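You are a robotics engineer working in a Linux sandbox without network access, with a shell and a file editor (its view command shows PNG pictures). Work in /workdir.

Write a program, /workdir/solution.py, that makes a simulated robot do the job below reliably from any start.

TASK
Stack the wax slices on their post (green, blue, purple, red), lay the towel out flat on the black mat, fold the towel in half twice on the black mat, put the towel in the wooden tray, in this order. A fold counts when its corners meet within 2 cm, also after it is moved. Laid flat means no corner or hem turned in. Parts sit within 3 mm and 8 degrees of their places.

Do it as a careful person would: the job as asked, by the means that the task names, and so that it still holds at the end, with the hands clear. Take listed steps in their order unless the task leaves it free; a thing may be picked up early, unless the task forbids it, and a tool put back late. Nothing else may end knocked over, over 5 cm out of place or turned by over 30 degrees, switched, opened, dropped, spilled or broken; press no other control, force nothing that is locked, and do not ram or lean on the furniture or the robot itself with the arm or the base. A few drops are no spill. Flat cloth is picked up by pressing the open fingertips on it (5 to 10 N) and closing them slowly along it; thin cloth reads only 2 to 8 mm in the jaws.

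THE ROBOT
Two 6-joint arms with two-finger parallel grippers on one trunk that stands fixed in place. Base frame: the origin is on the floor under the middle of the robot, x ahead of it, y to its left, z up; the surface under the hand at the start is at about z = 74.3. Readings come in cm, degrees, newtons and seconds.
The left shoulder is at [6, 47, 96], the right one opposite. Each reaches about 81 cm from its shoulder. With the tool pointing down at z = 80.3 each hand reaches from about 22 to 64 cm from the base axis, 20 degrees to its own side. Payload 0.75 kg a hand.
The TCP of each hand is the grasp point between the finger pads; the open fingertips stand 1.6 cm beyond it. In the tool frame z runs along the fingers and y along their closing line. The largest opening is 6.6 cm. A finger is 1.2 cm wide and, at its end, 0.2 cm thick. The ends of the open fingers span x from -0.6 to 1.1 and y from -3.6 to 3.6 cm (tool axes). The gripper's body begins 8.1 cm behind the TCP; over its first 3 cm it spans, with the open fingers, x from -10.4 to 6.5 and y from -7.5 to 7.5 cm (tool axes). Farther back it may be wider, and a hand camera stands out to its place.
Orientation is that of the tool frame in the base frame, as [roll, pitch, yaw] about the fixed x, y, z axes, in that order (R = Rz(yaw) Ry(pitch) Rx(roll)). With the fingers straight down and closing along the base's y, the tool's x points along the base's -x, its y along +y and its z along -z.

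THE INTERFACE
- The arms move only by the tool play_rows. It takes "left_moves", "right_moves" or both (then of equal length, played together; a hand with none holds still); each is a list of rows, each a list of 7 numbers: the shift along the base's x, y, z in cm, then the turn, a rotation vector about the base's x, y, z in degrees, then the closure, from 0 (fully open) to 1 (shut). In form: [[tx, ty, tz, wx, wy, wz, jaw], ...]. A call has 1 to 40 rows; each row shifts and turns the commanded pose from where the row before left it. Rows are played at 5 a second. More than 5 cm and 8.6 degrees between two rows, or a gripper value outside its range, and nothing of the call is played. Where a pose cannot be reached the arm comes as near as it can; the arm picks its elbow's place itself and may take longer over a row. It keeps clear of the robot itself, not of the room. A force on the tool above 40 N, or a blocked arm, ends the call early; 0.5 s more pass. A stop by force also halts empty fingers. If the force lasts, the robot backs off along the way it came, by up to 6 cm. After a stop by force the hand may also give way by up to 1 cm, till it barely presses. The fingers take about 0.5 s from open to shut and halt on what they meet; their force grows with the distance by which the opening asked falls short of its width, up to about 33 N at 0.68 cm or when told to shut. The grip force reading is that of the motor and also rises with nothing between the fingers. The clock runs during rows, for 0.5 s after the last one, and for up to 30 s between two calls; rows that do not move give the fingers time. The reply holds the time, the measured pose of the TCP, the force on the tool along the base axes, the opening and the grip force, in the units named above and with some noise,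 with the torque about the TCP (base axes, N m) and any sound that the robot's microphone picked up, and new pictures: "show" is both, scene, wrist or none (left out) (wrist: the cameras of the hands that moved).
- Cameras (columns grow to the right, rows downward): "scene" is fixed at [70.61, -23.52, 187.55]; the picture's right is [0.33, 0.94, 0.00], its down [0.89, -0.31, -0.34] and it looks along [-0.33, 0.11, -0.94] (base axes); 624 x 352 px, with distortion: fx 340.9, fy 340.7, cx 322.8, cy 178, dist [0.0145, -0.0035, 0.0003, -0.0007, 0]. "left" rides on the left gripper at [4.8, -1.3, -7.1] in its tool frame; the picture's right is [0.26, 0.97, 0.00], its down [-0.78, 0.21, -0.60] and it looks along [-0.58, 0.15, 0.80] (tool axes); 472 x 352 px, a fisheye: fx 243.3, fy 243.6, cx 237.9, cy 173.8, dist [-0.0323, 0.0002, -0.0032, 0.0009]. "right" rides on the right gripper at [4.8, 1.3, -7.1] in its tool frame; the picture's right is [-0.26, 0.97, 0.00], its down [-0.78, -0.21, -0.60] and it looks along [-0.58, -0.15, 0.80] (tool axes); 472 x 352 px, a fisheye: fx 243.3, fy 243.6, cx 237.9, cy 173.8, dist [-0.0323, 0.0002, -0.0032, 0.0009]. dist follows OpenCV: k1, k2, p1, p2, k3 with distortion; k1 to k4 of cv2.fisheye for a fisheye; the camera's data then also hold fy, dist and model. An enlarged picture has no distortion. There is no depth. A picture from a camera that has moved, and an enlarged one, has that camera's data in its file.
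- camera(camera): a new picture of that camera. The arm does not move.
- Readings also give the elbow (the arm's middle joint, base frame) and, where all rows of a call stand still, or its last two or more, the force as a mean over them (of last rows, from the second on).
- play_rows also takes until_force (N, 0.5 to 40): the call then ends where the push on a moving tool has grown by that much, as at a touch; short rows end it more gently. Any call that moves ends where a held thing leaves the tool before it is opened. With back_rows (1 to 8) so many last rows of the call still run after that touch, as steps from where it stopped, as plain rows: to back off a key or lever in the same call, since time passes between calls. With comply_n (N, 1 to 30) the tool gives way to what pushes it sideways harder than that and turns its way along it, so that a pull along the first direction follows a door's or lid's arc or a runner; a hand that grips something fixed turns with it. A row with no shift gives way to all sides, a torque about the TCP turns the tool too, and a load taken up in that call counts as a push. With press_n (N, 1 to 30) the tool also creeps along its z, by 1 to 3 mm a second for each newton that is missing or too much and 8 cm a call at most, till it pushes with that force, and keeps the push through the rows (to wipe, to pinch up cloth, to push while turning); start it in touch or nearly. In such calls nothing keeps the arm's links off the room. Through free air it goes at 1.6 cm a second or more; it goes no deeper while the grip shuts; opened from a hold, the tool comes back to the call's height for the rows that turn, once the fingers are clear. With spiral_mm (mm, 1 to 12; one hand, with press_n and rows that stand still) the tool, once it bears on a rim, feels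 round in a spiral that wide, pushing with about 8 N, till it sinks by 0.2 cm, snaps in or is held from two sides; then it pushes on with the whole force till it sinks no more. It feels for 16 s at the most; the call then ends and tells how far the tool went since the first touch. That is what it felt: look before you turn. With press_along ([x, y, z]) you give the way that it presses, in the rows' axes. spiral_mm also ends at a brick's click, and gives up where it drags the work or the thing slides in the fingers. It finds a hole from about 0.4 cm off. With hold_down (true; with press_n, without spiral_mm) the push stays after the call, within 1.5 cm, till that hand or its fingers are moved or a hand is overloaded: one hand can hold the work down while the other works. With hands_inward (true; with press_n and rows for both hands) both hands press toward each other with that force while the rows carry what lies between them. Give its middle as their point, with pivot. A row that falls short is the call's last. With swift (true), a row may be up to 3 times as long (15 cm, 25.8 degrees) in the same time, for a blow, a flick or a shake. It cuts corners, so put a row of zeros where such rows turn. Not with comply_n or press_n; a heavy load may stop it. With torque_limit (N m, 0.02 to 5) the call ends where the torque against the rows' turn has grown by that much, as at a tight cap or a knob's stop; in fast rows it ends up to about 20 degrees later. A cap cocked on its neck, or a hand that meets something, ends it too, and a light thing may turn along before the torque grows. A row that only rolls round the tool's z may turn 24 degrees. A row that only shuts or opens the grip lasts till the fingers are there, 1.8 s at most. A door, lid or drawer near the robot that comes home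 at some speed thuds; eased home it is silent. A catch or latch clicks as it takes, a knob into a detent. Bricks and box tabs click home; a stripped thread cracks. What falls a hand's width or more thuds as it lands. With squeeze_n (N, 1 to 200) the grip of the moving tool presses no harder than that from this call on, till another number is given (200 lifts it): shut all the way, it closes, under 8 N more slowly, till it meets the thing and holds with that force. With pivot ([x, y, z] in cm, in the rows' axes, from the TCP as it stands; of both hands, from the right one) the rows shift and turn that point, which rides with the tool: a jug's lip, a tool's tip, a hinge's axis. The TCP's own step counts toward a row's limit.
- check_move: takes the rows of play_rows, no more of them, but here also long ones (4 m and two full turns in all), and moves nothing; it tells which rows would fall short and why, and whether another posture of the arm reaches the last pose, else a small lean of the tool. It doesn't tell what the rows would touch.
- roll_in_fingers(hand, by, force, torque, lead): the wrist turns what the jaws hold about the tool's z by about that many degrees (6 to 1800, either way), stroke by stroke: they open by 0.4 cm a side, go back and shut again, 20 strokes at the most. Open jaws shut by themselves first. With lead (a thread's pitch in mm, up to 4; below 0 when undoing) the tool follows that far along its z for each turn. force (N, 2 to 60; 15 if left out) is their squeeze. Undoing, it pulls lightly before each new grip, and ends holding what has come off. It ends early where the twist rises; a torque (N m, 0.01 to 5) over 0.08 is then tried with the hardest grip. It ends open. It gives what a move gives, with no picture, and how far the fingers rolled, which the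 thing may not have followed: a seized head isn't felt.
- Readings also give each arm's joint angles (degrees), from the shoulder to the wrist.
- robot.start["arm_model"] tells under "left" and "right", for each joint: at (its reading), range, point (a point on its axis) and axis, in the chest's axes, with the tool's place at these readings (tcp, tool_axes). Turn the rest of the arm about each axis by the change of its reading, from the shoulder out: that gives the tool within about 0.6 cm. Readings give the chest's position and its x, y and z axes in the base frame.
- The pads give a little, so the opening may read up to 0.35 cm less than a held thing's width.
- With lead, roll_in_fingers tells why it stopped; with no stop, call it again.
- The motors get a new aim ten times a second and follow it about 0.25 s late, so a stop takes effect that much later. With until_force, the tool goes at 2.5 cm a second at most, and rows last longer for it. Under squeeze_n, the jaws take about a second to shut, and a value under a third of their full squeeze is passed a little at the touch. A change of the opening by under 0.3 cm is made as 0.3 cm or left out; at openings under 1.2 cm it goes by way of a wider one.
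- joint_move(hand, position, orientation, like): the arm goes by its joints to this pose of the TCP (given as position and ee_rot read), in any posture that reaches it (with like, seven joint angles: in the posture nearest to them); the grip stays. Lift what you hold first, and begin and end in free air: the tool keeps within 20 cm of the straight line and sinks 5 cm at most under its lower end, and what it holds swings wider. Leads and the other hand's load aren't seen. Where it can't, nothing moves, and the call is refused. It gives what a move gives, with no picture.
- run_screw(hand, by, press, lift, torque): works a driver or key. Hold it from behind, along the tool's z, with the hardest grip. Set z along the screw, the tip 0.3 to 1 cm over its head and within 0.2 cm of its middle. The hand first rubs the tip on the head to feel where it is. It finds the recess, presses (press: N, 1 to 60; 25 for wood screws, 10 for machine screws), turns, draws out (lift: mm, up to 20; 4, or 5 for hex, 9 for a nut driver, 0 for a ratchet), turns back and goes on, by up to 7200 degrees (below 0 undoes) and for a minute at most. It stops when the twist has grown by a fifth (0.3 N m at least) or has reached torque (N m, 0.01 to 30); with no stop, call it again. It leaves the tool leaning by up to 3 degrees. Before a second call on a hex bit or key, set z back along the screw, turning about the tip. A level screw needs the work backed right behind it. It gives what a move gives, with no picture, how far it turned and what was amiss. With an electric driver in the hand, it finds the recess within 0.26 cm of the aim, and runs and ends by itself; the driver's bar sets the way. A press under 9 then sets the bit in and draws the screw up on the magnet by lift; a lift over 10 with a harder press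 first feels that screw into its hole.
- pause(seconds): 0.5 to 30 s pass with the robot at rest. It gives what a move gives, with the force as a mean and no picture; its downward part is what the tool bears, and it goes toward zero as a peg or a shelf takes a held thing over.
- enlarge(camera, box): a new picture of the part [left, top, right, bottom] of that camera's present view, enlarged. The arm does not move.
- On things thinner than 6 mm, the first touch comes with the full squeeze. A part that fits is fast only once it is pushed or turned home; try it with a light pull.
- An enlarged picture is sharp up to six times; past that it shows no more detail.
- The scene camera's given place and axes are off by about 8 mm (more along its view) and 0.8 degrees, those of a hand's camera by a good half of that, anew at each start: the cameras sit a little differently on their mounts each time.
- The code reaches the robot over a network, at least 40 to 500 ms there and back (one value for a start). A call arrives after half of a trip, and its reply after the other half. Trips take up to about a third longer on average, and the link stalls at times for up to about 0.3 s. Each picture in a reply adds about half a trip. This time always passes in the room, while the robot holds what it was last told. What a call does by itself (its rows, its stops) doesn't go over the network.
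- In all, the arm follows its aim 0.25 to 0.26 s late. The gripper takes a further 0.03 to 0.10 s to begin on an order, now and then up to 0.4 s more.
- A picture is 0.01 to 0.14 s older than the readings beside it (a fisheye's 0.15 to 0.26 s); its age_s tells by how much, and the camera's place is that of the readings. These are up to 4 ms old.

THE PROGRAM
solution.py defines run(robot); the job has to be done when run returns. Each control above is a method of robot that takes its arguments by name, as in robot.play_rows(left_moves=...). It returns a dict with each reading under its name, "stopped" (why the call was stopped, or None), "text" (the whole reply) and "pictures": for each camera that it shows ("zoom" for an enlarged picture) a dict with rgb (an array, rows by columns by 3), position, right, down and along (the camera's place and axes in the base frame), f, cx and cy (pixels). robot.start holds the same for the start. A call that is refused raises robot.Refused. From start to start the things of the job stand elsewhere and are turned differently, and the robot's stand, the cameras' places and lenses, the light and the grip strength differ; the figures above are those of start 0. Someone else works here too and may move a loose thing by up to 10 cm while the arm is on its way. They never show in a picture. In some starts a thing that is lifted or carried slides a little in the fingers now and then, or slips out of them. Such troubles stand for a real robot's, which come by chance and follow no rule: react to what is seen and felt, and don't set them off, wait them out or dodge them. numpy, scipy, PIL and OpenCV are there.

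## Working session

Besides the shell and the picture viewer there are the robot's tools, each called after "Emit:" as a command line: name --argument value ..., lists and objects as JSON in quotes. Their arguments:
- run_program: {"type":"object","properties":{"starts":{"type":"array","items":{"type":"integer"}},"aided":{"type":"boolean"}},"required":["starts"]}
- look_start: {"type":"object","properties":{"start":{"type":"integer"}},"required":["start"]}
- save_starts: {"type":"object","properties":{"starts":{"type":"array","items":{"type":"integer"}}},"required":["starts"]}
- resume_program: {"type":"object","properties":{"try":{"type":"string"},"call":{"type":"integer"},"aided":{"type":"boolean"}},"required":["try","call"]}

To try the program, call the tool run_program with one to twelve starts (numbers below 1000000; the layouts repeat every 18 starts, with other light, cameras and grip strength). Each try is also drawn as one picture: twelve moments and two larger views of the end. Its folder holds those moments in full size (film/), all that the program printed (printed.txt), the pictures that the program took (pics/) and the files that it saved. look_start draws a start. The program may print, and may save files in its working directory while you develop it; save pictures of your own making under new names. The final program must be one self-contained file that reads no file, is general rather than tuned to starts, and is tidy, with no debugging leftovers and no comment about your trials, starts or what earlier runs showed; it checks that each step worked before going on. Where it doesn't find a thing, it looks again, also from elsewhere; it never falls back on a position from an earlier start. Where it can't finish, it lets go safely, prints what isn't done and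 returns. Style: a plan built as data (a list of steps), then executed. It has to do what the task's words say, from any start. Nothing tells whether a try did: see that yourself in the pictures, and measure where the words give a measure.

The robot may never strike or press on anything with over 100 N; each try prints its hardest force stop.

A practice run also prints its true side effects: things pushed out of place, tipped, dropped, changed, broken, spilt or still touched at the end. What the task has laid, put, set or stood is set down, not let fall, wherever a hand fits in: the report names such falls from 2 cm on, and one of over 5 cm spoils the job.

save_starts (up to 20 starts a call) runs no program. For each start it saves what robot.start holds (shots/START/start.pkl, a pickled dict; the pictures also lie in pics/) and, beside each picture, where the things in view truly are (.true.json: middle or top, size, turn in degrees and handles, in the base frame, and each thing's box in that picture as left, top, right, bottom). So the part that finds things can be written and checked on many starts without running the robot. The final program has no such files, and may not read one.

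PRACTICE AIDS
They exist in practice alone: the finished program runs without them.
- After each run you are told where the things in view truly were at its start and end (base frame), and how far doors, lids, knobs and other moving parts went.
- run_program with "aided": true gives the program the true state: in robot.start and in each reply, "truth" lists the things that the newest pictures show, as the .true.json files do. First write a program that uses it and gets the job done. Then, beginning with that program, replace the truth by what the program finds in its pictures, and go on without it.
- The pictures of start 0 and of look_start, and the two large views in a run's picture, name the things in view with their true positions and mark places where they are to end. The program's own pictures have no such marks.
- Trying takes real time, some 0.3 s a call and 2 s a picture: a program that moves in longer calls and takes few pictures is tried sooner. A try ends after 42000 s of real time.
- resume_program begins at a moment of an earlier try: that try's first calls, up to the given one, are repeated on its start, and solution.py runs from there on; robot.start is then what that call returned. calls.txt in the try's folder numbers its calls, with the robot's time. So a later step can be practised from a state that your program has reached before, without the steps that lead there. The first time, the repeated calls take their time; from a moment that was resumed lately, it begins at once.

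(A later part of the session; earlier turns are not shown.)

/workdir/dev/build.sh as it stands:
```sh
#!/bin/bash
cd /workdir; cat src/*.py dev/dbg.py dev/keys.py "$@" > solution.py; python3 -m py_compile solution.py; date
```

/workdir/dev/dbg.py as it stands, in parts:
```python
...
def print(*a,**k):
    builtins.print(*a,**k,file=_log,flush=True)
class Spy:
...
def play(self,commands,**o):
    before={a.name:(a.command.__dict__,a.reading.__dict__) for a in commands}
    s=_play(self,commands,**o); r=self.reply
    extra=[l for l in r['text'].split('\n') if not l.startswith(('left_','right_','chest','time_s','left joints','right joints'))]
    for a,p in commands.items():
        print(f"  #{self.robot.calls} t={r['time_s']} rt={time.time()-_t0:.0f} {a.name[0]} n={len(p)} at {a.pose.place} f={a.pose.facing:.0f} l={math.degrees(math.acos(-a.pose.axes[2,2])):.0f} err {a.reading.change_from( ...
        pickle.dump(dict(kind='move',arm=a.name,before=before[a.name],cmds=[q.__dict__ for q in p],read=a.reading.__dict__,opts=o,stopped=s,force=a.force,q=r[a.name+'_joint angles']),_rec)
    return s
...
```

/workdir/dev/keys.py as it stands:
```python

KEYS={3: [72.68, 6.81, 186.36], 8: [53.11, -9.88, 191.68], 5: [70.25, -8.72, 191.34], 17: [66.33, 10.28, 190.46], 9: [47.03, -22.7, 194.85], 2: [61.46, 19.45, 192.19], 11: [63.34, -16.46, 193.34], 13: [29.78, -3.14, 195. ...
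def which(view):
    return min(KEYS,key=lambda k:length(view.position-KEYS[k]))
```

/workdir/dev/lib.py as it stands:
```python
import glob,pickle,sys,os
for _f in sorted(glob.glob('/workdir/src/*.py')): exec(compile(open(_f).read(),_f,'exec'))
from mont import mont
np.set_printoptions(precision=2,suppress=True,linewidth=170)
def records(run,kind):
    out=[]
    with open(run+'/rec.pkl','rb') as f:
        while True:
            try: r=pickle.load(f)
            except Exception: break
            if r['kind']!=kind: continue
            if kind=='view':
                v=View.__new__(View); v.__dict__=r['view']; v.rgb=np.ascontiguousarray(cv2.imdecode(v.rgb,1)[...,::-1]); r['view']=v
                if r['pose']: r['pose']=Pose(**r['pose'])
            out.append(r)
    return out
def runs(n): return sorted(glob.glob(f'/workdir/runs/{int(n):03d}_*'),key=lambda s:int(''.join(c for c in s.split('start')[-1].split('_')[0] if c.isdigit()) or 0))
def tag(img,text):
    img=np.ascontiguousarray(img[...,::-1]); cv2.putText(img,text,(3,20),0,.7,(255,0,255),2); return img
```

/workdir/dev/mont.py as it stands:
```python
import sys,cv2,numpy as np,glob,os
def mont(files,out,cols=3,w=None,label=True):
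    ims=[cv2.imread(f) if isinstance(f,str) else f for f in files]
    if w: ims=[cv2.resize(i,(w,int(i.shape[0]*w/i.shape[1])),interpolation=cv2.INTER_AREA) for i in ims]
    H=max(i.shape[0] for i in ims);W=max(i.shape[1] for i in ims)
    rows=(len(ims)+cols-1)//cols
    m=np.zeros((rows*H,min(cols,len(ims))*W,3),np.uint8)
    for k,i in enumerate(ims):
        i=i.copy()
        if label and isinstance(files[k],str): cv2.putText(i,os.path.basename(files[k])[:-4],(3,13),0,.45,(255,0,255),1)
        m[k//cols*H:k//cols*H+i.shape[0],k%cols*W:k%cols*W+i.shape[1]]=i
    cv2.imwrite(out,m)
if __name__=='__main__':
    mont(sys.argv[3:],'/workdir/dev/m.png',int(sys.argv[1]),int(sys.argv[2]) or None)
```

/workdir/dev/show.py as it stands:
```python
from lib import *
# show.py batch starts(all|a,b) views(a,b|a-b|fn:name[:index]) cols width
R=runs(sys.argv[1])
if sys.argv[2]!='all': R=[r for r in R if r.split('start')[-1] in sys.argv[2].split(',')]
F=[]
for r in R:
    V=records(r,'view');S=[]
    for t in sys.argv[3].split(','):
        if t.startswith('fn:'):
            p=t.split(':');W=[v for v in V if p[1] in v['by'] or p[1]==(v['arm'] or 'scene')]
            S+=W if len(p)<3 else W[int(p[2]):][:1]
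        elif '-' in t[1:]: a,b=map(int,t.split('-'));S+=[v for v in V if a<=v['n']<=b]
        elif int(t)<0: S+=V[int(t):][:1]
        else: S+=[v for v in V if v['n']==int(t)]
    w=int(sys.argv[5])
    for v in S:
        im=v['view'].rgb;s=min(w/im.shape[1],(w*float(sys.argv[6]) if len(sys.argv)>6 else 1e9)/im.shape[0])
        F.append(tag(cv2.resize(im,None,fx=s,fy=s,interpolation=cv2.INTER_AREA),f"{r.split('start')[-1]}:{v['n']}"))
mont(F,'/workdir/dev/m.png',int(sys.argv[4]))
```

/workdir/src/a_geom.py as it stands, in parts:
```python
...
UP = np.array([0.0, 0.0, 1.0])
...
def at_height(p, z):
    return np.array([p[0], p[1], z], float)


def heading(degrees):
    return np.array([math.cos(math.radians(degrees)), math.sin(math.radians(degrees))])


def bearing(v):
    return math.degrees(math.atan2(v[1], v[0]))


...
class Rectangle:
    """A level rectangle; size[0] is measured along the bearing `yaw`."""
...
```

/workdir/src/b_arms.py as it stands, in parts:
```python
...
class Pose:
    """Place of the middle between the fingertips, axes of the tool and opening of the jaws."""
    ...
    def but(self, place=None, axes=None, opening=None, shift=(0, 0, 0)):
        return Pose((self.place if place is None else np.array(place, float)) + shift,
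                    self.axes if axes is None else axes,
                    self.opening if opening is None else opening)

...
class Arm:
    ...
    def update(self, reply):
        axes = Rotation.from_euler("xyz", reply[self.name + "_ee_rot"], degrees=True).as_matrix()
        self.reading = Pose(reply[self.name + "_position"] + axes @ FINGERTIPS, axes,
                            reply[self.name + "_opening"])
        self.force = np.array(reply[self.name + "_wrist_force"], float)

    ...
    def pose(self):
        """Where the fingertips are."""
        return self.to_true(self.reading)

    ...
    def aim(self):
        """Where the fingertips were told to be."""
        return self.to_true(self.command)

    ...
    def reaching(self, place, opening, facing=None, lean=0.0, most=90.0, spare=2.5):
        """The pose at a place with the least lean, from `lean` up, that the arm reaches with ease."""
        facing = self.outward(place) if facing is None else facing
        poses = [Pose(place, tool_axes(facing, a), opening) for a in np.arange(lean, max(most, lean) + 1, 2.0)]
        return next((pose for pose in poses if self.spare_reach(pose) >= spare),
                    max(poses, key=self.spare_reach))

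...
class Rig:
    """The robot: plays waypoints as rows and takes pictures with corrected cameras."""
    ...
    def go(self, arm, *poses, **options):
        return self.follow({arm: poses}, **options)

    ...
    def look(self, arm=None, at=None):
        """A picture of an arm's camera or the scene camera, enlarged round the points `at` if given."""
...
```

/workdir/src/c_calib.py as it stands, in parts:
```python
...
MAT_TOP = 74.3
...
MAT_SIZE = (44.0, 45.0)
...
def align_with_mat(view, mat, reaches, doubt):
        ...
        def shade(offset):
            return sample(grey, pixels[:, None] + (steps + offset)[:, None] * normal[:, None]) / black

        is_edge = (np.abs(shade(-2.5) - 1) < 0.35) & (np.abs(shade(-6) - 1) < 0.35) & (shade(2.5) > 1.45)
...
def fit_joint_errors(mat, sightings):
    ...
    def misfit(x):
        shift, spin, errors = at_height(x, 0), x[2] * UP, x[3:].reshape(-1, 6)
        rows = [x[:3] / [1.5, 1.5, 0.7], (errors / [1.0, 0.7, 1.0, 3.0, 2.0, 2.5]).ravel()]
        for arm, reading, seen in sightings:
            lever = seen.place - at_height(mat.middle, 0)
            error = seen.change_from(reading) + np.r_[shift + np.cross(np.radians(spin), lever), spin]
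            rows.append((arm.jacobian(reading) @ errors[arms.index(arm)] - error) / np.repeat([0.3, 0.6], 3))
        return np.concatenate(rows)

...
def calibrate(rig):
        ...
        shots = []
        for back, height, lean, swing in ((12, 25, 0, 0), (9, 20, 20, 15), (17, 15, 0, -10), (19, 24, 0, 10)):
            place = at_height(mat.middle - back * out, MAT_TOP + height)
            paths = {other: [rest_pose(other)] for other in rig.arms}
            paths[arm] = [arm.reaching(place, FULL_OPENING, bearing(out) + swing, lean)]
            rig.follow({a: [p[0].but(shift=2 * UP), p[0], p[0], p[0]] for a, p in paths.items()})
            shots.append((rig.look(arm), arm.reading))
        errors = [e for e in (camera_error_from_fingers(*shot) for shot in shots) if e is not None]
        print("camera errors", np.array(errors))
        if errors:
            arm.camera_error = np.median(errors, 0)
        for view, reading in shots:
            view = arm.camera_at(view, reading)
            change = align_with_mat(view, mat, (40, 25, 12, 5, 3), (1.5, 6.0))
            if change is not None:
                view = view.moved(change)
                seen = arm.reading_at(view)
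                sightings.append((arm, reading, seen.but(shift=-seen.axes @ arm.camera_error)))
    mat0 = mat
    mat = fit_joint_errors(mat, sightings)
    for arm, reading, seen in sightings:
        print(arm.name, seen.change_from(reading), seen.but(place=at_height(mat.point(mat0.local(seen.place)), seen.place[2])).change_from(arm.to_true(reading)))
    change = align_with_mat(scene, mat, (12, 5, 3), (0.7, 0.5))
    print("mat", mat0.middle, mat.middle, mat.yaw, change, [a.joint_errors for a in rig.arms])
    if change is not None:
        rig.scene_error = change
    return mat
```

```bash
cd /workdir && cat runs/007_start5/log.txt | cut -c1-330 | tail -45; python3 dev/show.py 7 5,7,9,11,16 fn:scene 7 280 0.75
```

```text
 [-0.93 -0.52  0.24]
 [-0.9  -0.51  0.18]
 [-0.9  -0.51  0.19]]
left [-0.69 -0.29  0.17  0.58 -0.72 -1.98] [-0.03 -0.01  0.01 -0.06  0.05 -0.39]
left [-0.58 -0.33  0.11  0.86 -0.68 -1.9 ] [ 0.06 -0.04 -0.07 -0.    0.04 -0.34]
left [-0.6  -0.22  0.23  0.13 -0.14 -2.11] [ 0.05  0.1   0.06 -0.05  0.12 -0.33]
left [-0.71 -0.28  0.18  0.21 -0.42 -2.05] [-0.03  0.02  0.02  0.02 -0.16 -0.35]
right [-0.92  0.01  0.37  2.77 -1.3   1.53] [-0.01  0.   -0.03  0.17 -0.08 -0.23]
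right [-0.81 -0.25  0.62  2.31 -1.91  0.69] [-0.05 -0.18 -0.08  0.12 -0.08 -0.35]
right [-0.88  0.12  0.39  2.47 -1.36  0.94] [-0.05  0.04  0.03 -0.07 -0.08 -0.31]
right [-0.91  0.08  0.39  2.73 -1.21  1.22] [ 0.    0.02  0.06  0.1   0.   -0.28]
mat [53.  -5.5] [54.22 -4.64] 0.311774843992972 [ 1.2   0.73 -0.82  0.1   0.12  0.11] [array([ 0.57, -0.13, -0.07,  0.37,  0.18,  2.3 ]), array([-0.06, -0.36, -0.14,  1.19, -2.07, -1.73])]
true mat [53.5, -5.0, 74.3]
  #19 t=34.6 rt=72 r n=12 at [ 29.88 -60.55 102.81] f=-20 l=2 err [-0.1   0.47  0.8   1.63 -0.33 -0.08] F [-4.9  2.4 -4. ] op 6.59 gf 0.1  
  #20 view 10 scene [[52.9, 42.6, 78.3], [54.1, 25.9, 79.6], [71.1, 25.1, 78.2], [69.7, 44.0, 74.7]] 0.38 79.6
  #21 t=38.3 rt=80 l n=12 at [54.8  40.69 78.75] f=-47 l=1 err [-0.    0.13  0.25 -0.61  0.13  0.46] F [1.6 0.2 2.5] op 3.44 gf 0.2  
  #22 view 11 left [[52.9, 42.6, 78.3], [54.1, 25.9, 79.6], [71.1, 25.1, 78.2], [69.7, 44.0, 74.7]] 0.38 79.6
  #23 t=40.2 rt=89 l n=3 at [55.07 40.56 75.32] f=-47 l=1 err [ 0.3   0.09  0.82 -0.7  -0.5   0.34] F [ 0.2 -0.1  9.9] op 3.44 gf 0.2  
  #24 t=42.6 rt=118 l n=6 at [55.11 40.43 75.16] f=-47 l=1 err [ 0.34 -0.04  0.66 -0.84 -0.78  0.04] F [-1.5  0.5  1.9] op 1.11 gf 0.1 {'press_n': 7} ['stopped in row 4 (left hand): the held thing left the tool; the commanded pose is now the measured one']
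  #25 view 12 left [[54.3, 40.5, 77.4], [54.0, 25.9, 79.5], [71.1, 25.1, 78.2], [69.7, 44.0, 74.7]] 0.37 79.5
  #26 t=44.7 rt=137 l n=4 at [54.66 40.48 79.07] f=-47 l=1 err [-0.45  0.06 -0.4   0.31  1.41  0.02] F [-1.2  0.4 -4. ] op 0.3 gf 6.6  
  #27 t=53.7 rt=187 l n=40 at [ 47.47   8.16 104.01] f=-41 l=43 err [ 0.82 -0.47  0.01  0.95  0.1   0.66] F [ 8.3 -8.3  0.4] op 0.26 gf 6.1  
  #28 t=55.3 rt=197 l n=4 at [49.87 19.07 97.35] f=-32 l=31 err [ 0.51 -0.22  1.35  0.   -0.9   0.34] F [ 1.2 -0.8  2. ] op 0.26 gf 6.0  
  #29 view 13 scene [[47.3, 19.9, 98.3], [41.0, 6.2, 77.8], [40.2, -11.7, 75.6], [37.7, -2.0, 74.6]] 0.31 98.3
  #30 t=60.0 rt=222 r n=17 at [40.97 -8.87 79.39] f=72 l=2 err [-0.14 -0.02  0.89  0.48  1.74 -0.47] F [ 0.9 -0.1  2.4] op 3.37 gf 0.0  
  #31 view 14 right [[47.2, 20.0, 98.2], [41.0, 6.1, 77.7], [40.2, -11.7, 75.6], [37.7, -2.0, 74.6]] 0.31 98.2
  #32 t=61.9 rt=232 r n=3 at [41.03 -8.85 75.32] f=72 l=2 err [-0.17 -0.08  0.83  0.39  1.83 -0.56] F [-1.  -1.   3.9] op 3.37 gf 0.0  
  #33 t=64.5 rt=247 r n=6 at [41.51 -8.82 75.  ] f=72 l=1 err [ 0.3  -0.05  0.49  1.11  0.84 -0.42] F [ 0.4 -1.2  9.4] op 0.44 gf 26.7 {'press_n': 7} 
  #34 view 15 right [[47.2, 20.0, 98.1], [41.1, 6.3, 77.5], [39.2, -11.2, 74.8], [37.7, -2.0, 74.6]] 0.31 98.1
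  #35 t=66.6 rt=259 r n=4 at [40.55 -9.46 77.7 ] f=73 l=3 err [-0.66 -0.71 -1.58 -0.94  2.85 -0.02] F [ 1.1  0.5 -3.6] op 0.44 gf 27.2  
  #36 t=69.0 rt=275 l n=8 at [ 35.07  15.5  101.73] f=-69 l=30 err [ 0.85 -0.19  0.73  0.36  0.15  0.6 ] F [ 7.2 -4.9  1.2] op 0.26 gf 6.0  
  #36 t=69.0 rt=275 r n=8 at [ 34.28 -20.16 100.78] f=71 l=30 err [ 0.04  0.16 -0.2   0.41  2.05  0.87] F [ 5.   2.8 -0.4] op 0.44 gf 27.4  
  #37 view 16 scene [[33.1, 17.4, 102.3], [30.1, -6.4, 97.8], [32.0, -22.2, 99.6], [31.2, -16.0, 96.9]] 0.3 102.6
  #38 t=72.7 rt=299 l n=12 at [59.69 15.7  78.11] f=-70 l=30 err [-0.31  0.02  0.61 -0.13  0.41  0.2 ] F [-11.5   4.2   2.6] op 0.26 gf 6.5  
  #38 t=72.7 rt=299 r n=12 at [ 59.02 -20.13  77.  ] f=71 l=30 err [-0.99  0.18 -0.47  0.6   2.24  1.18] F [-9.4 -2.3  1.1] op 0.44 gf 27.4  
  #39 t=77.1 rt=322 l n=18 at [ 30.42  60.8  102.83] f=20 l=1 err [ 0.44 -0.2   0.83  0.36  0.91 -0.37] F [-0.9 -0.5 -5.1] op 6.44 gf 0.1  
  #40 view 17 scene [[56.7, 19.0, 77.1], [64.1, -3.4, 74.6], [56.9, -22.4, 75.8], [53.8, -16.0, 76.8]] 0.34 78.8
  #41 t=81.8 rt=349 l n=25 at [52.78 14.7  91.53] f=-222 l=3 err [ -8.09  18.42  13.1   -0.51   2.94 -46.74] F [-13.2   8.6  -3.5] op 4.37 gf 0.0  ['left hand out of reach, approached as far as the arm can: row 17 (row 17: joint 6 at its end (1 is at the shoulder); short by 1.6 cm and 4.0 degrees)']
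  #42 view 18 left [[56.6, 19.0, 77.1], [64.1, -3.4, 74.6], [56.9, -22.4, 75.7], [53.8, -16.0, 76.8]] 0.34 78.8
  #43 t=83.3 rt=359 l n=18 at [53.02 14.65 91.35] f=-221 l=3 err [ -7.86  18.26  16.91  -0.24   2.75 -46.67] F [-13.3   8.5  -2.3] op 3.37 gf 0.1  ['left hand out of reach, approached as far as the arm can: row 1 (row 1: joint 6 at its end (1 is at the shoulder); short by 1.2 cm and 3.0 degrees)']
  #44 t=85.3 rt=370 l n=6 at [53.01 14.62 88.44] f=-222 l=4 err [-0.02 -0.03 -2.9   0.36  0.74  0.01] F [ 15.2 -10.7   0.7] op 0.0 gf 21.5 {'press_n': 7} 
  #45 view 19 left [[56.6, 19.0, 77.1], [64.1, -3.4, 74.6], [56.9, -22.5, 75.7], [53.8, -16.0, 76.8]] 0.34 78.8
  #46 t=87.1 rt=383 l n=4 at [52.9  14.69 92.58] f=-222 l=3 err [-0.13  0.05 -0.2   0.04  0.23  0.01] F [-0.4  1.2 -0.1] op 0.0 gf 20.7  ['left hand out of reach, approached as far as the arm can: row 3 (row 3: joint 6 at its end (1 is at the shoulder); short by 0.4 cm and 0.0 degrees)']
  #47 t=91.4 rt=410 l n=16 at [ 29.74  60.46 102.42] f=20 l=4 err [-0.25 -0.53  0.42 -1.71  3.64  0.25] F [-0.5 -0.3 -4. ] op 6.59 gf 0.0  
  #48 view 20 scene [[56.6, 19.0, 77.1], [64.1, -3.4, 74.6], [56.9, -22.5, 75.7], [53.8, -16.0, 76.8]] 0.34 78.8
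```

View /workdir/dev/m.png

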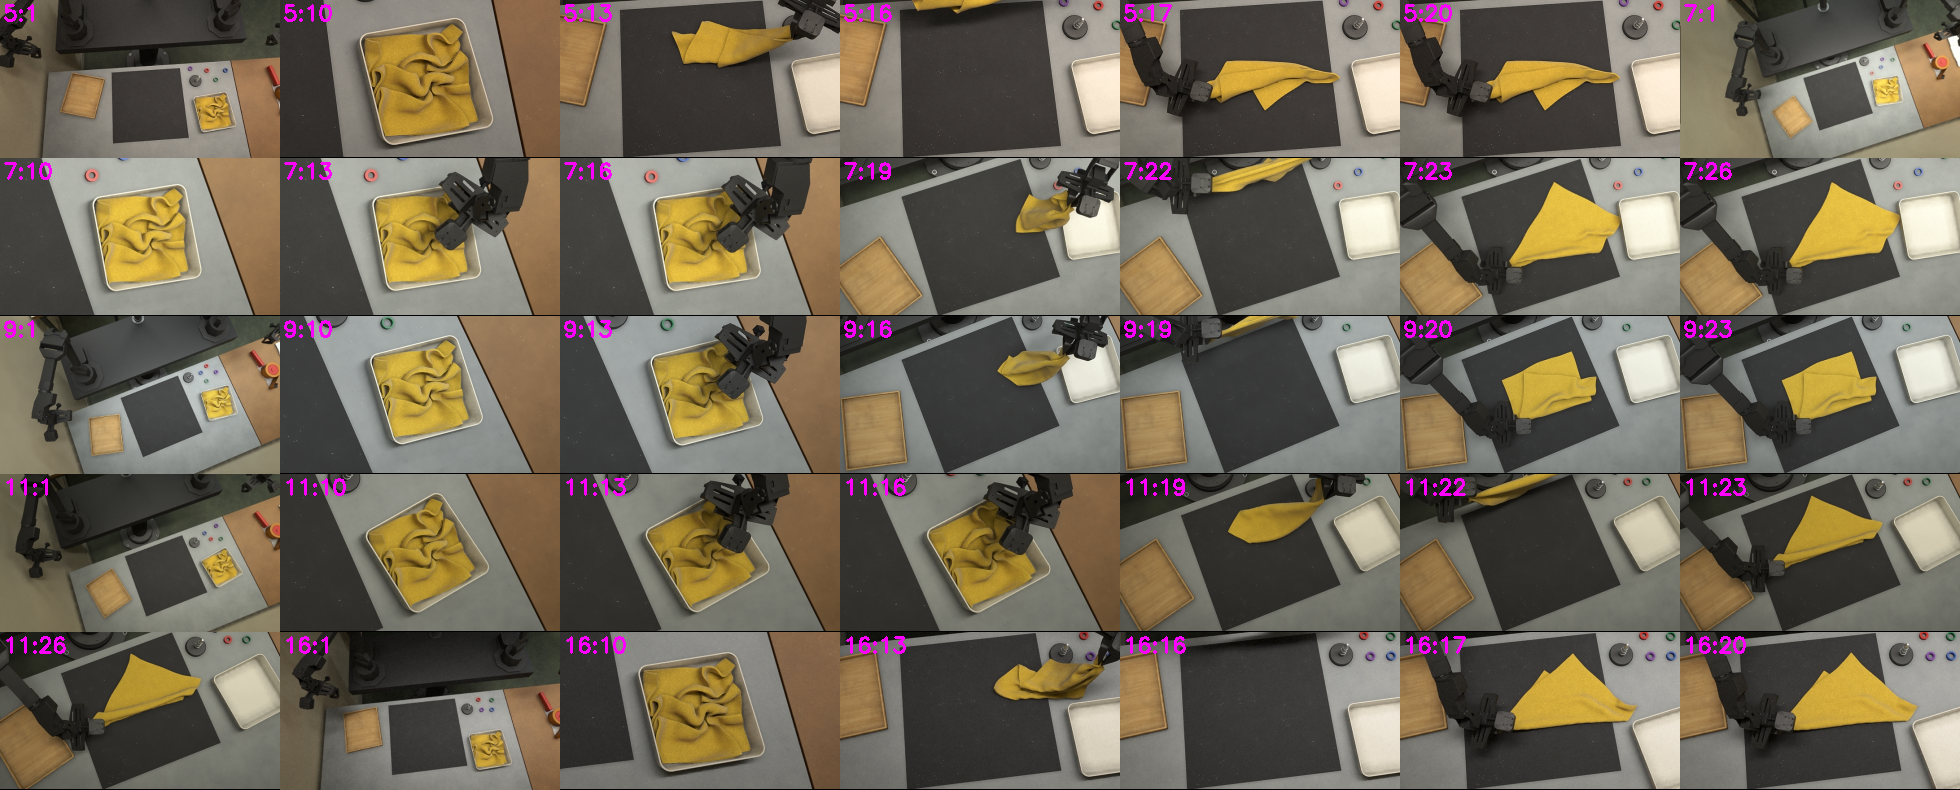

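View /workdir/start0/pics/000_scene.png

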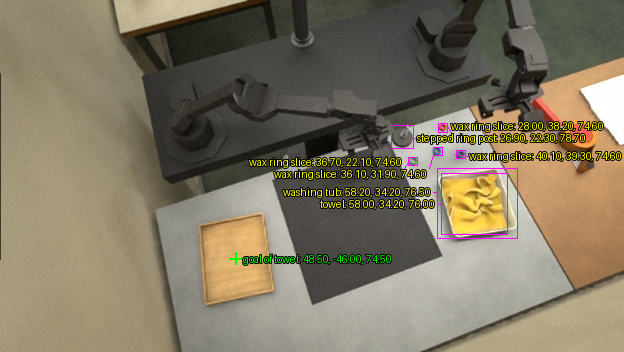

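```bash
cd /workdir && for s in 0 1 2 3 6 5 7 9 11 16; do echo == $s; grep -B1 -A2 "press_n" runs/007_start$s/log.txt | grep " r n=" | head -3 | cut -c1-210; done; python3 -c "
import pickle;d=pickle.load(open('shots/0/start.pkl','rb'));print(d.keys());print(d['text'][:1500])"; python3 -c "
import json,glob;f=glob.glob('shots/0/**/*scene*.true.json',recursive=True);print(f);[print(o) for o in json.load(open(f[0]))]" | cut -c1-700
```

```text
== 0
  #32 t=64.0 rt=274 r n=3 at [36.72 -8.36 75.7 ] f=69 l=1 err [-0.2  -0.1   1.23  0.97  1.23 -0.21] F [-1.9 -1.8  6.4] op 3.3 gf 0.1  
  #33 t=66.7 rt=289 r n=6 at [36.7  -8.42 74.53] f=69 l=2 err [-0.21 -0.16  0.07  0.92  1.37 -0.1 ] F [ 0.1 -2.3 10.2] op 0.0 gf 25.8 {'press_n': 7} 
  #35 t=68.7 rt=298 r n=4 at [36.15 -9.11 77.56] f=69 l=3 err [-0.78 -0.83 -1.25 -0.69  2.82 -0.07] F [ 0.4 -0.4 -3.7] op 0.0 gf 26.0  
== 1
  #32 t=58.3 rt=277 r n=3 at [ 47.82 -11.99  74.79] f=88 l=0 err [-0.05 -1.    0.29  0.26  0.08  0.  ] F [-9.  -9.5 13.2] op 3.3 gf 0.5  ['stops so far: 6, the hardest at 54 N']
  #33 t=65.2 rt=324 r n=6 at [ 48.03 -11.86  74.86] f=88 l=0 err [ 0.16 -0.86  0.36  0.36 -0.32 -0.2 ] F [-7.4 -7.2  9.8] op 0.53 gf 4.6 {'press_n': 7} ['stops so far: 6, the hardest at 54 N']
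  #35 t=67.2 rt=336 r n=4 at [ 47.27 -12.37  77.28] f=88 l=2 err [-0.61 -1.38 -1.86 -1.16  1.47 -0.12] F [ 1.5  1.8 -0.5] op 0.0 gf 21.1  ['stops so far: 6, the hardest at 54 N', 'stopped in row 4 (right hand):
== 2
  #32 t=60.9 rt=299 r n=3 at [49.31 -3.57 75.12] f=1 l=20 err [ 0.08 -0.78  0.62  0.34  0.12  0.33] F [ -8.1 -11.1   6.3] op 3.3 gf 0.1  
  #33 t=68.8 rt=367 r n=6 at [49.5  -2.71 75.1 ] f=1 l=21 err [ 0.24  0.09  0.61  1.34 -0.71  0.82] F [-4.1 -2.8 10. ] op 0.21 gf 3.5 {'press_n': 7} 
  #35 t=71.2 rt=385 r n=4 at [48.96 -3.32 77.24] f=1 l=19 err [-0.29 -0.53 -2.18 -0.4   0.96  0.74] F [3.  4.2 0.6] op 0.0 gf 25.7  ['stopped in row 4 (right hand): the held thing left the tool; the commanded p
== 3
  #32 t=57.7 rt=249 r n=3 at [36.93 -8.78 75.36] f=-20 l=1 err [-0.09 -0.16  0.87  0.49 -0.61  0.19] F [ 0.4 -1.5  3. ] op 3.42 gf 0.1  
  #33 t=61.0 rt=267 r n=6 at [37.23 -8.63 74.79] f=-20 l=2 err [ 0.18  0.    0.31  1.07 -1.1   0.02] F [-3.9 -4.7 10.2] op 0.0 gf 21.2 {'press_n': 7} 
  #35 t=62.5 rt=275 r n=4 at [36.62 -9.36 77.63] f=-20 l=1 err [-0.42 -0.76 -1.5  -0.89  0.55  0.03] F [ 0.4  0.2 -4.1] op 0.0 gf 21.7  
== 6
  #32 t=62.4 rt=256 r n=3 at [45.39 -6.04 75.37] f=-2 l=1 err [-0.13 -0.02  0.87  0.92 -0.27  0.12] F [ 0.1 -0.4  4.2] op 3.29 gf 0.1  
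  #33 t=69.9 rt=302 r n=6 at [45.59 -5.62 74.98] f=-2 l=2 err [ 0.07  0.4   0.48  1.7  -0.89  0.13] F [0.6 1.5 9.9] op 0.53 gf 4.3 {'press_n': 7} 
  #35 t=71.7 rt=314 r n=4 at [44.77 -6.5  77.09] f=-2 l=1 err [-0.77 -0.5  -2.16 -0.54  1.27  0.21] F [ 1.3  2.  -3.3] op 0.0 gf 17.9  
== 5
  #32 t=61.9 rt=232 r n=3 at [41.03 -8.85 75.32] f=72 l=2 err [-0.17 -0.08  0.83  0.39  1.83 -0.56] F [-1.  -1.   3.9] op 3.37 gf 0.0  
  #33 t=64.5 rt=247 r n=6 at [41.51 -8.82 75.  ] f=72 l=1 err [ 0.3  -0.05  0.49  1.11  0.84 -0.42] F [ 0.4 -1.2  9.4] op 0.44 gf 26.7 {'press_n': 7} 
  #35 t=66.6 rt=259 r n=4 at [40.55 -9.46 77.7 ] f=73 l=3 err [-0.66 -0.71 -1.58 -0.94  2.85 -0.02] F [ 1.1  0.5 -3.6] op 0.44 gf 27.2  
== 7
  #46 t=67.0 rt=321 r n=3 at [50.34  4.43 75.25] f=19 l=38 err [ 0.1  -0.61  0.74  0.09  0.04  0.16] F [ -8.5 -13.5   9.6] op 3.35 gf 0.0  
  #47 t=70.5 rt=343 r n=6 at [50.25  5.61 75.26] f=20 l=39 err [-0.01  0.57  0.75  1.22 -0.39  1.33] F [-10.4 -13.3  11.9] op 0.27 gf 32.9 {'press_n': 7} 
  #49 t=72.0 rt=353 r n=4 at [49.95  4.65 76.58] f=19 l=36 err [-0.28 -0.41 -2.97 -1.4   1.47  0.88] F [ 0.6  2.4 -4.7] op 0.27 gf 33.1  
== 9
  #39 t=62.3 rt=311 r n=3 at [44.03  1.8  75.46] f=81 l=18 err [-0.32 -0.41  0.97  0.52  1.76  0.2 ] F [-6.4 -7.7  7.5] op 3.41 gf 0.0  
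  #40 t=65.1 rt=332 r n=6 at [44.87  1.91 75.35] f=80 l=19 err [ 0.52 -0.3   0.85  1.    1.15 -0.14] F [ 1.7 -1.6  8.6] op 0.29 gf 31.3 {'press_n': 7} 
  #42 t=66.6 rt=344 r n=4 at [43.92  1.28 77.26] f=81 l=17 err [-0.44 -0.94 -2.39 -1.23  3.38  0.11] F [ 1.6  0.3 -4.3] op 0.26 gf 31.8  
== 11
  #46 t=71.7 rt=360 r n=7 at [48.42 -5.62 74.86] f=-6 l=10 err [-0.41  0.54  0.36  0.27 -0.51  1.07] F [5.7 8.2 5.2] op 3.4 gf 0.2  ['stops so far: 5, the hardest at 59 N']
  #47 t=74.6 rt=377 r n=6 at [48.5  -5.11 74.89] f=-5 l=11 err [-0.33  1.05  0.38  1.01 -1.36  1.32] F [ 0.   2.1 10.1] op 0.28 gf 32.8 {'press_n': 7} ['stops so far: 5, the hardest at 59 N']
  #49 t=76.1 rt=386 r n=4 at [47.84 -6.15 76.94] f=-6 l=9 err [-0.99 -0.   -2.24 -1.5   0.92  0.55] F [ 0.1  1.2 -3.9] op 0.27 gf 33.0  ['stops so far: 5, the hardest at 59 N']
== 16
  #32 t=51.8 rt=234 r n=3 at [44.48 -6.07 75.13] f=86 l=2 err [-0.24 -0.43  0.6   0.14  1.7  -0.43] F [-1.1 -3.   4.7] op 3.35 gf 0.0  
  #33 t=54.8 rt=255 r n=6 at [44.82 -5.93 75.  ] f=86 l=1 err [ 0.09 -0.28  0.47  0.52  1.28 -0.33] F [-0.9 -3.2  9.4] op 0.41 gf 32.9 {'press_n': 7} 
  #35 t=56.3 rt=265 r n=4 at [43.95 -6.5  77.14] f=86 l=4 err [-0.78 -0.9  -2.17 -1.61  3.48 -0.08] F [-0.7 -0.3 -3.6] op 0.39 gf 32.8  
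dict_keys(['stopped', 'text', 'time_s', 'left_position', 'left_ee_rot', 'left_wrist_force', 'left_torque', 'left_opening', 'left_gripper_force', 'left_joint angles', 'left_elbow', 'right_position', 'right_ee_rot', 'right_wrist_force', 'right_torque', 'right_opening', 'right_gripper_force', 'right_joint angles', 'right_elbow', 'chest position', 'chest axes', 'pictures', 'arm_model'])
time_s: 0.0
left_position: [40.13, 37.27, 104.5]
left_ee_rot: [179.6, -1.1, 179.9]
left_wrist_force: [0.3, 0.6, -0.6]
left_torque: [-0.01, -0.01, -0.04]
left_opening: 6.59
left_gripper_force: 0.1
left_joint angles: [15.9, 0.0, 0.0, 93.0, 0.0, 88.3, 15.8]
left_elbow: [11.71, 45.39, 126.02]
right_position: [35.05, 0.41, 95.63]
right_ee_rot: [-178.8, -0.8, -179.5]
right_wrist_force: [-0.3, -1.1, -0.2]
right_torque: [0.04, -0.01, 0.02]
right_opening: 6.59
right_gripper_force: 0.0
right_joint angles: [58.5, 48.3, 0.0, 33.9, 0.1, 99.3, 57.9]
right_elbow: [19.78, -24.49, 111.49]
chest position: [-0.01, 0.0, 96.02]
chest axes: [[1.0, 0.0, 0.0], [0.0, 1.0, 0.0], [0.0, 0.0, 1.0]]
['shots/0/pics/000_scene.true.json']
time_s
things
```

```bash
cd /workdir && python3 dev/show.py 7 7,16 17,18,23,24 3 624 0.76; grep -n "view" runs/007_start7/log.txt | tail -6; cat runs/007_start7/calls.txt | tail -18 | cut -c1-150
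```

```text
74:  #48 view 21 right [[44.8, 17.5, 96.3], [39.6, 11.3, 74.6], [50.0, 5.0, 76.0], [44.0, 15.8, 79.0]] 0.15 97.4
78:  #51 view 22 scene [[22.1, 15.3, 97.8], [23.4, 0.7, 78.8], [29.2, -23.3, 102.1], [32.5, -0.9, 88.3]] 0.23 102.5
82:  #54 view 23 scene [[50.6, 18.1, 77.7], [31.6, 0.7, 75.1], [55.0, -23.6, 77.9], [43.8, -1.3, 74.6]] 0.66 77.9
84:  #56 view 24 left [[50.6, 18.1, 77.7], [31.6, 0.7, 75.1], [55.0, -23.6, 77.9], [43.8, -1.3, 74.6]] 0.66 77.9
87:  #59 view 25 left [[50.2, 18.1, 77.7], [31.6, -0.3, 74.9], [55.1, -23.6, 77.9], [43.8, -1.4, 74.6]] 0.66 77.9
90:  #62 view 26 scene [[50.2, 18.1, 77.7], [31.5, -0.1, 75.1], [55.1, -23.6, 77.9], [43.8, -1.4, 74.6]] 0.66 77.9
45 65.8 s camera
46 67.0 s play_rows
47 70.5 s play_rows
48 70.6 s camera
49 72.0 s play_rows
50 75.1 s play_rows
51 75.1 s enlarge
52 78.4 s play_rows
53 82.7 s play_rows
54 82.8 s enlarge
55 87.0 s play_rows
56 87.0 s camera
57 88.2 s play_rows
58 91.2 s play_rows
59 91.3 s camera
60 92.7 s play_rows
61 96.6 s play_rows
62 96.7 s enlarge
```

View /workdir/dev/m.png

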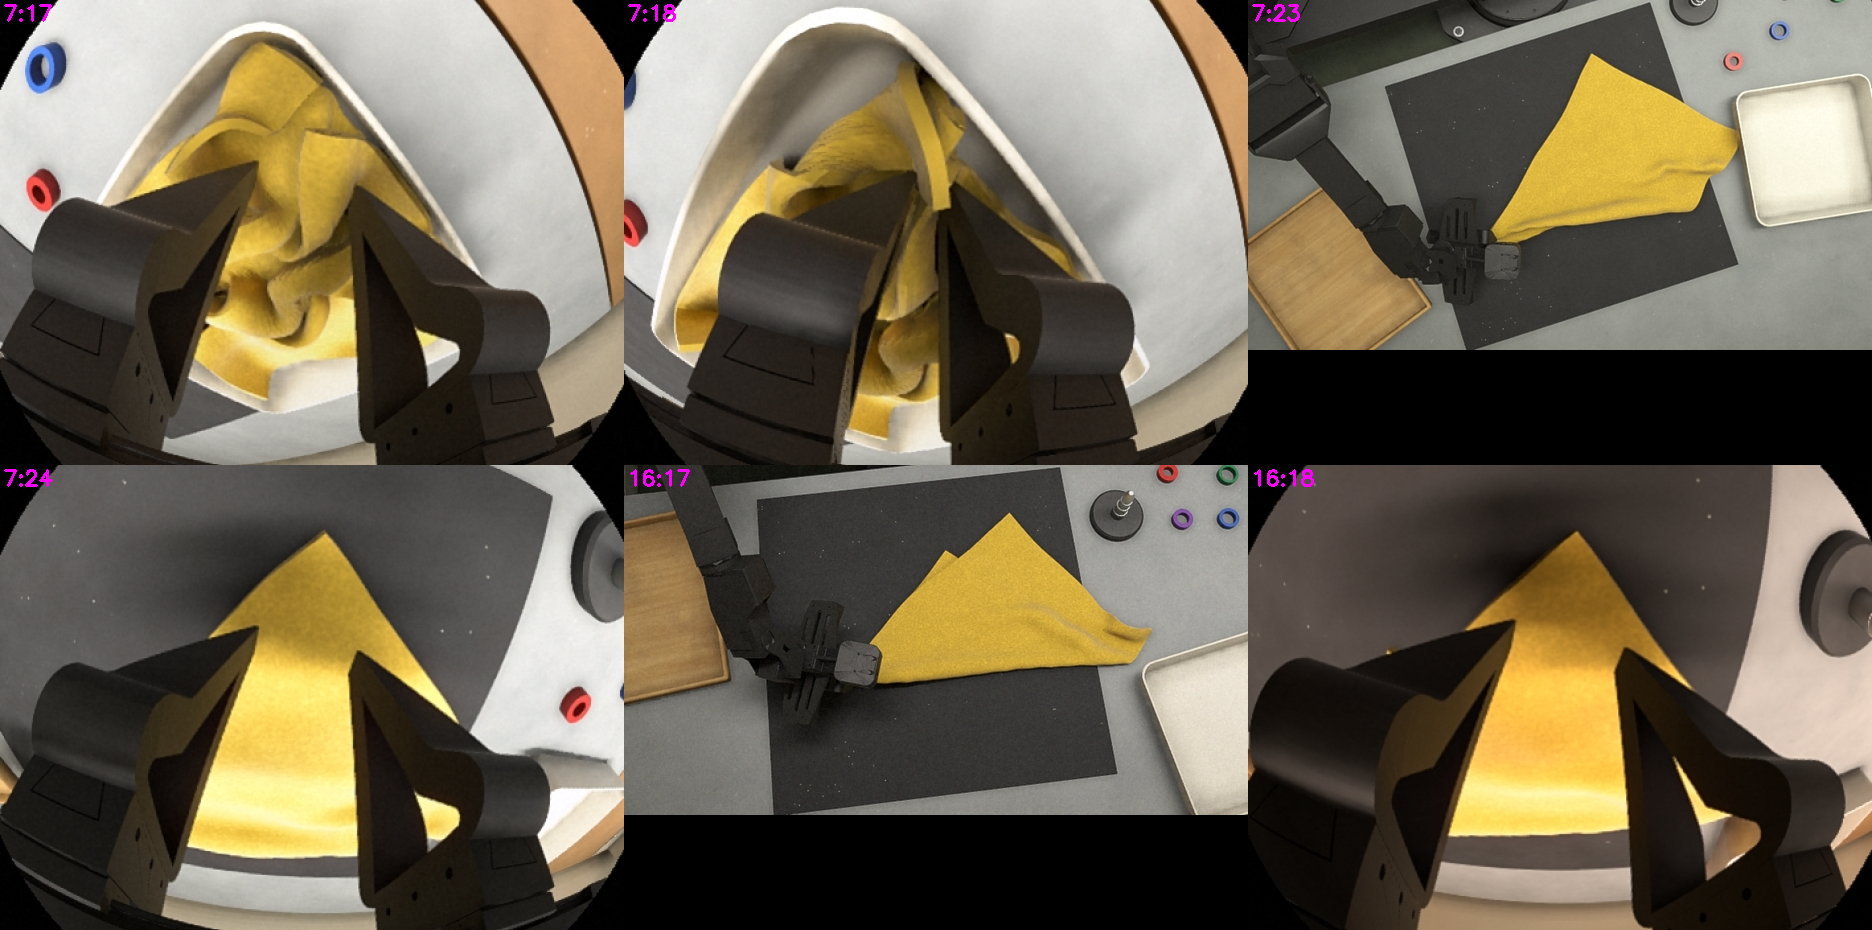

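```bash
cd /workdir && grep -n "#3[89]\|#4[0-2]" runs/007_start16/log.txt | cut -c1-200; grep -A4 "camera errors" runs/007_start16/log.txt; grep "^mat" runs/007_start16/log.txt
cat > dev/mkresume.py <<'EOF'
# mkresume.py RUN CALL -> dev/resume.py
from lib import *
import re,base64,zlib
run,call=sys.argv[1],int(sys.argv[2]); run='/workdir/runs/'+run
if os.path.exists(run+'/state.pkl'):
    with open(run+'/state.pkl','rb') as f:
        start=pickle.load(f); state=None
        while True:
            try: s=pickle.load(f)
            except Exception: break
            if s['call']<=call: state=s
else:
    start=pickle.load(open(f"/workdir/shots/{run.split('start')[-1]}/start.pkl",'rb'))
    for p in start['pictures'].values(): p['rgb']=np.zeros_like(p['rgb'])
    log=open(run+'/log.txt').read(); M=records(run,'move'); calls=[int(c) for c in re.findall(r'#(\d+) t=',log)]
    num=lambda s:np.array([float(x) for x in re.findall(r'-?\d+\.\d*',s)])
    ce=[np.median(num(b).reshape(-1,3),0) for b in re.findall(r'camera errors (\[\[.*?\]\])',log,re.S)]
    m=num(re.search(r'^mat .*',log,re.M)[0])
    state=dict(scene_error=m[5:11],mat=(m[2:4],m[4]),arms={})
    for i,a in enumerate(('left','right')):
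        r=[r for r,c in zip(M,calls) if c<=call and r['arm']==a][-1]
        state['arms'][a]=dict(joint_errors=m[11+6*i:17+6*i],camera_error=ce[i],command=r['cmds'][-1])
def plain(o):
    if isinstance(o,np.ndarray): return ('nd',o.shape) if o.size>5000 else ('na',o.tolist())
    if isinstance(o,dict): return {k:plain(v) for k,v in o.items()}
    if isinstance(o,(list,tuple)): return [plain(v) for v in o]
    return o.item() if isinstance(o,np.generic) else o
start.pop('truth',None)
open('/workdir/dev/resume.py','w').write(f'''
_START={plain(start)!r}
_STATE={plain(state)!r}
def _un(o):
    if isinstance(o,tuple): return np.zeros(o[1],np.uint8) if o[0]=='nd' else np.array(o[1])
    if isinstance(o,dict): return {{k:_un(v) for k,v in o.items()}}
    return [_un(v) for v in o] if isinstance(o,list) else o
def resumed(robot):
    now=robot.start; robot=Spy(robot); robot.start=_un(_START); robot.calls={call}; rig=Rig(robot); s=_un(_STATE)
    rig.scene_error=s['scene_error']
    for a in rig.arms:
        a.__dict__.update(s['arms'][a.name]); a.command=Pose(**a.command); a.update(now)
    rig.mat=Rectangle(s['mat'][0],MAT_SIZE,s['mat'][1]); rig.extra=s.get('extra')
    return rig
''')
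EOF
python3 - <<'EOF'
import re
s=open('/workdir/dev/dbg.py').read()
s=s.replace("    return s\nRig.play=play","""    save_state(self)
    return s
_st=open('state.pkl','wb')
def save_state(rig):
    if not _st.tell():
        s=dict(rig.robot.start); s['pictures']={k:dict(p,rgb=np.zeros(np.shape(p['rgb']),np.uint8)) for k,p in s['pictures'].items()}; pickle.dump(s,_st)
    m=getattr(rig,'mat',None)
    pickle.dump(dict(call=rig.robot.calls,scene_error=rig.scene_error,mat=m and (m.middle,m.yaw),extra=getattr(rig,'extra',None),
        arms={a.name:dict(joint_errors=a.joint_errors,camera_error=a.camera_error,command=a.command.__dict__) for a in rig.arms}),_st); _st.flush()
Rig.play=play""")
s=s.replace("'right joints'))]","'right joints','stops so far'))]")
open('/workdir/dev/dbg.py','w').write(s)
s=open('/workdir/src/c_calib.py').read()
s=s.replace('        print("camera errors", np.array(errors))\n','').replace("    mat0 = mat\n","")
s=re.sub(r"    for arm, reading, seen in sightings:\n        print\(arm.name.*\n","",s)
s=re.sub(r'    print\("mat".*\n','',s)
open('/workdir/src/c_calib.py','w').write(s)
EOF
tail -12 src/c_calib.py
```

```text
66:  #38 t=62.1 rt=309 l n=13 at [54.27  9.9  77.15] f=-71 l=30 err [-1.26 -0.41 -0.33 -0.48  1.47 -0.86] F [-9.1  4.2  3.3] op 0.36 gf 33.0  
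67:  #38 t=62.1 rt=309 r n=13 at [ 54.44 -25.55  77.28] f=71 l=30 err [-1.11  0.12 -0.25  0.38  1.81  1.37] F [-8.1 -1.7  1.7] op 0.37 gf 33.1  
68:  #39 t=66.5 rt=333 l n=19 at [ 29.94  60.49 101.93] f=20 l=1 err [-0.03 -0.52 -0.09 -0.5  -0.4  -0.08] F [-2.8 -3.3 -3.9] op 6.44 gf 0.1  
69:  #40 view 17 scene [[52.3, 15.5, 75.6], [33.1, -1.2, 74.8], [52.9, -28.0, 77.4], [37.6, -11.1, 74.7]] 0.57 78.3
70:  #41 t=70.9 rt=357 l n=19 at [36.07 -1.94 78.44] f=-20 l=4 err [ 0.14  0.27 -0.06 -0.14 -0.1   0.24] F [ 0.8 -1.   1.5] op 3.45 gf 0.1  
71:  #42 view 18 left [[52.3, 15.5, 75.6], [33.1, -1.2, 74.8], [52.9, -28.0, 77.4], [37.7, -11.1, 74.7]] 0.57 78.3
camera errors [[-0.09  0.1   0.01]
 [-0.09  0.09  0.  ]
 [-0.09  0.09 -0.02]
 [-0.1   0.09 -0.01]]
  #11 t=19.4 rt=39 l n=19 at [ 29.89  60.88 102.72] f=20 l=1 err [-0.09 -0.13  0.7  -0.45 -0.8  -0.  ] F [ 0.3 -0.6  2.6] op 6.6 gf 0.0  
--
camera errors [[-0.73 -0.27  0.66]
 [-0.76 -0.29  0.69]
 [-0.74 -0.28  0.69]
 [-0.74 -0.29  0.69]]
left [-1.15 -0.32  0.67 -0.25 -2.76 -3.01] [-0.15  0.03 -0.04 -0.03 -0.23  0.63]
mat [ 48. -15.] [ 48.53 -15.42] -0.5193464784815395 [-0.59 -0.76 -0.11  0.14 -0.4  -0.03] [array([-0.79, -0.44, -0.06,  0.43, -1.1 ,  3.27]), array([-1.53, -0.34, -0.52,  2.34,  2.5 , -1.49])]
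        for view, reading in shots:
            view = arm.camera_at(view, reading)
            change = align_with_mat(view, mat, (40, 25, 12, 5, 3), (1.5, 6.0))
            if change is not None:
                view = view.moved(change)
                seen = arm.reading_at(view)
                sightings.append((arm, reading, seen.but(shift=-seen.axes @ arm.camera_error)))
    mat = fit_joint_errors(mat, sightings)
    change = align_with_mat(scene, mat, (12, 5, 3), (0.7, 0.5))
    if change is not None:
        rig.scene_error = change
    return mat
```

```bash
cd /workdir && cat > dev/e6.py <<'EOF'
def own(): return np.array(TRUTH['towel']['own_corners'])
def run(robot):
    rig=resumed(robot); L,R=rig.arms; rig.look(at=[at_height(c,MAT_TOP) for c in rig.mat.corners])
    c0=own()[1]; d=at_height(heading(-5),0)
    for op,inset,press,rot,side in ((3.4,3,8,0,0),(5,4,8,0,0),(3.4,3,5,0,0),(2.4,2.2,8,0,0),(3.4,2.8,8,-90,0),(4,1.2,8,-90,0),(4,2,8,-45,-.7),(3.4,3,12,0,0)):
        print('VARIANT',op,inset,press,rot,side)
        c=own()[1]; spot=c+inset*d+side*np.cross(UP,d)
        p=L.reaching(at_height(spot,MAT_TOP+.3),op,bearing(d)+rot,most=38)
        rig.go(L,p.but(shift=7*UP),p.but(shift=3*UP))
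        b=at_height(L.aim.place-L.pose.place,0)
        rig.go(L,p.but(shift=b*.7),step=1.5)
        a=L.aim
        rig.go(L,a,a,a,a,press_n=press); rig.look(L)
        a=L.aim
        rig.go(L,*[a.but(opening=o) for o in np.arange(op-.5,1.2,-.5)],a.but(opening=0),a.but(opening=0),press_n=press)
        rig.look(L)
        z=L.pose.place[2]
        rig.go(L,L.aim.but(place=at_height(L.aim.place,z+6)),step=1.5)
        rig.look(L); print('RESULT',L.reading.opening)
        q=p.but(place=at_height(c0+spot-c-.5*d,z+.3),opening=0)
        rig.go(L,q.but(shift=2*UP),q,q.but(opening=op),q.but(opening=op,shift=6*UP),step=1.5)
        rig.look(L)
EOF
cd dev && python3 mkresume.py 007_start16 40 && ./build.sh dev/resume.py dev/e6.py
```

```text
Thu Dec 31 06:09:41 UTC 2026
```

Emit:
resume_program --try "007_start16" --call 40 --aided true

```text
start 16: the program ran to its end; ended at 191 s after 81 calls; force stops 0; side effects: tw towel is still touched; picture: runs/008_start16/film.png
truly, at the start (base frame, cm): stepped ring post middle [35.2, 14.2, 78.7], turned -106.0 degrees; wax ring slice middle [30.7, 31.7, 74.6], turned 166.0 degrees; wax ring slice middle [37.5, 30.2, 74.6], turned -95.0 degrees; wax ring slice middle [36.8, 23.6, 74.6], turned 153.0 degrees; wax ring slice middle [29.4, 23.0, 74.6], turned -16.0 degrees; towel middle [62.5, 21.3, 76.0], its own corners [[54.7, 30.8, 78.3], [54.8, 14.1, 79.6], [71.7, 12.2, 78.2], [71.5, 31.1, 74.7]], 38% lying open; black mat top [48.5, -15.0, 74.3], turned -90.0 degrees; wooden tray top [41.0, -54.2, 74.5], turned -84.0 degrees; washing tub middle [62.7, 21.3, 76.5], turned -88.0 degrees
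truly, at the end (base frame, cm): stepped ring post middle [35.2, 14.2, 78.7], turned -106.0 degrees; wax ring slice middle [30.7, 31.7, 74.6], turned 166.0 degrees; wax ring slice middle [37.5, 30.2, 74.6], turned -95.0 degrees; wax ring slice middle [36.8, 23.6, 74.6], turned 153.0 degrees; wax ring slice middle [29.4, 23.0, 74.6], turned -16.0 degrees; towel middle [47.9, -7.4, 75.0], its own corners [[48.8, 16.0, 74.3], [31.0, -4.6, 75.0], [52.9, -28.1, 77.1], [37.7, -11.2, 74.6]], 61% lying open; black mat top [48.5, -15.0, 74.3], turned -90.0 degrees; wooden tray top [41.0, -54.2, 74.5], turned -84.0 degrees; wooden tray middle [41.0, -54.2, 75.2], turned -84.0 degrees; washing tub middle [66.0, 23.8, 76.5], turned -80.0 degrees
truly, parts that move: white carton right bottom flap turns from 90 (shut) to 0 (open) degrees: -0 at the start, -0 to -0 on the way, -0 at the end; white carton back bottom flap turns from 90 (shut) to 0 (open) degrees: 0 at the start, 0 to 0 on the way, 0 at the end; white carton right wall turns from 90 (shut) to 0 (open) degrees: 2 at the start, 2 to 2 on the way, 2 at the end
```

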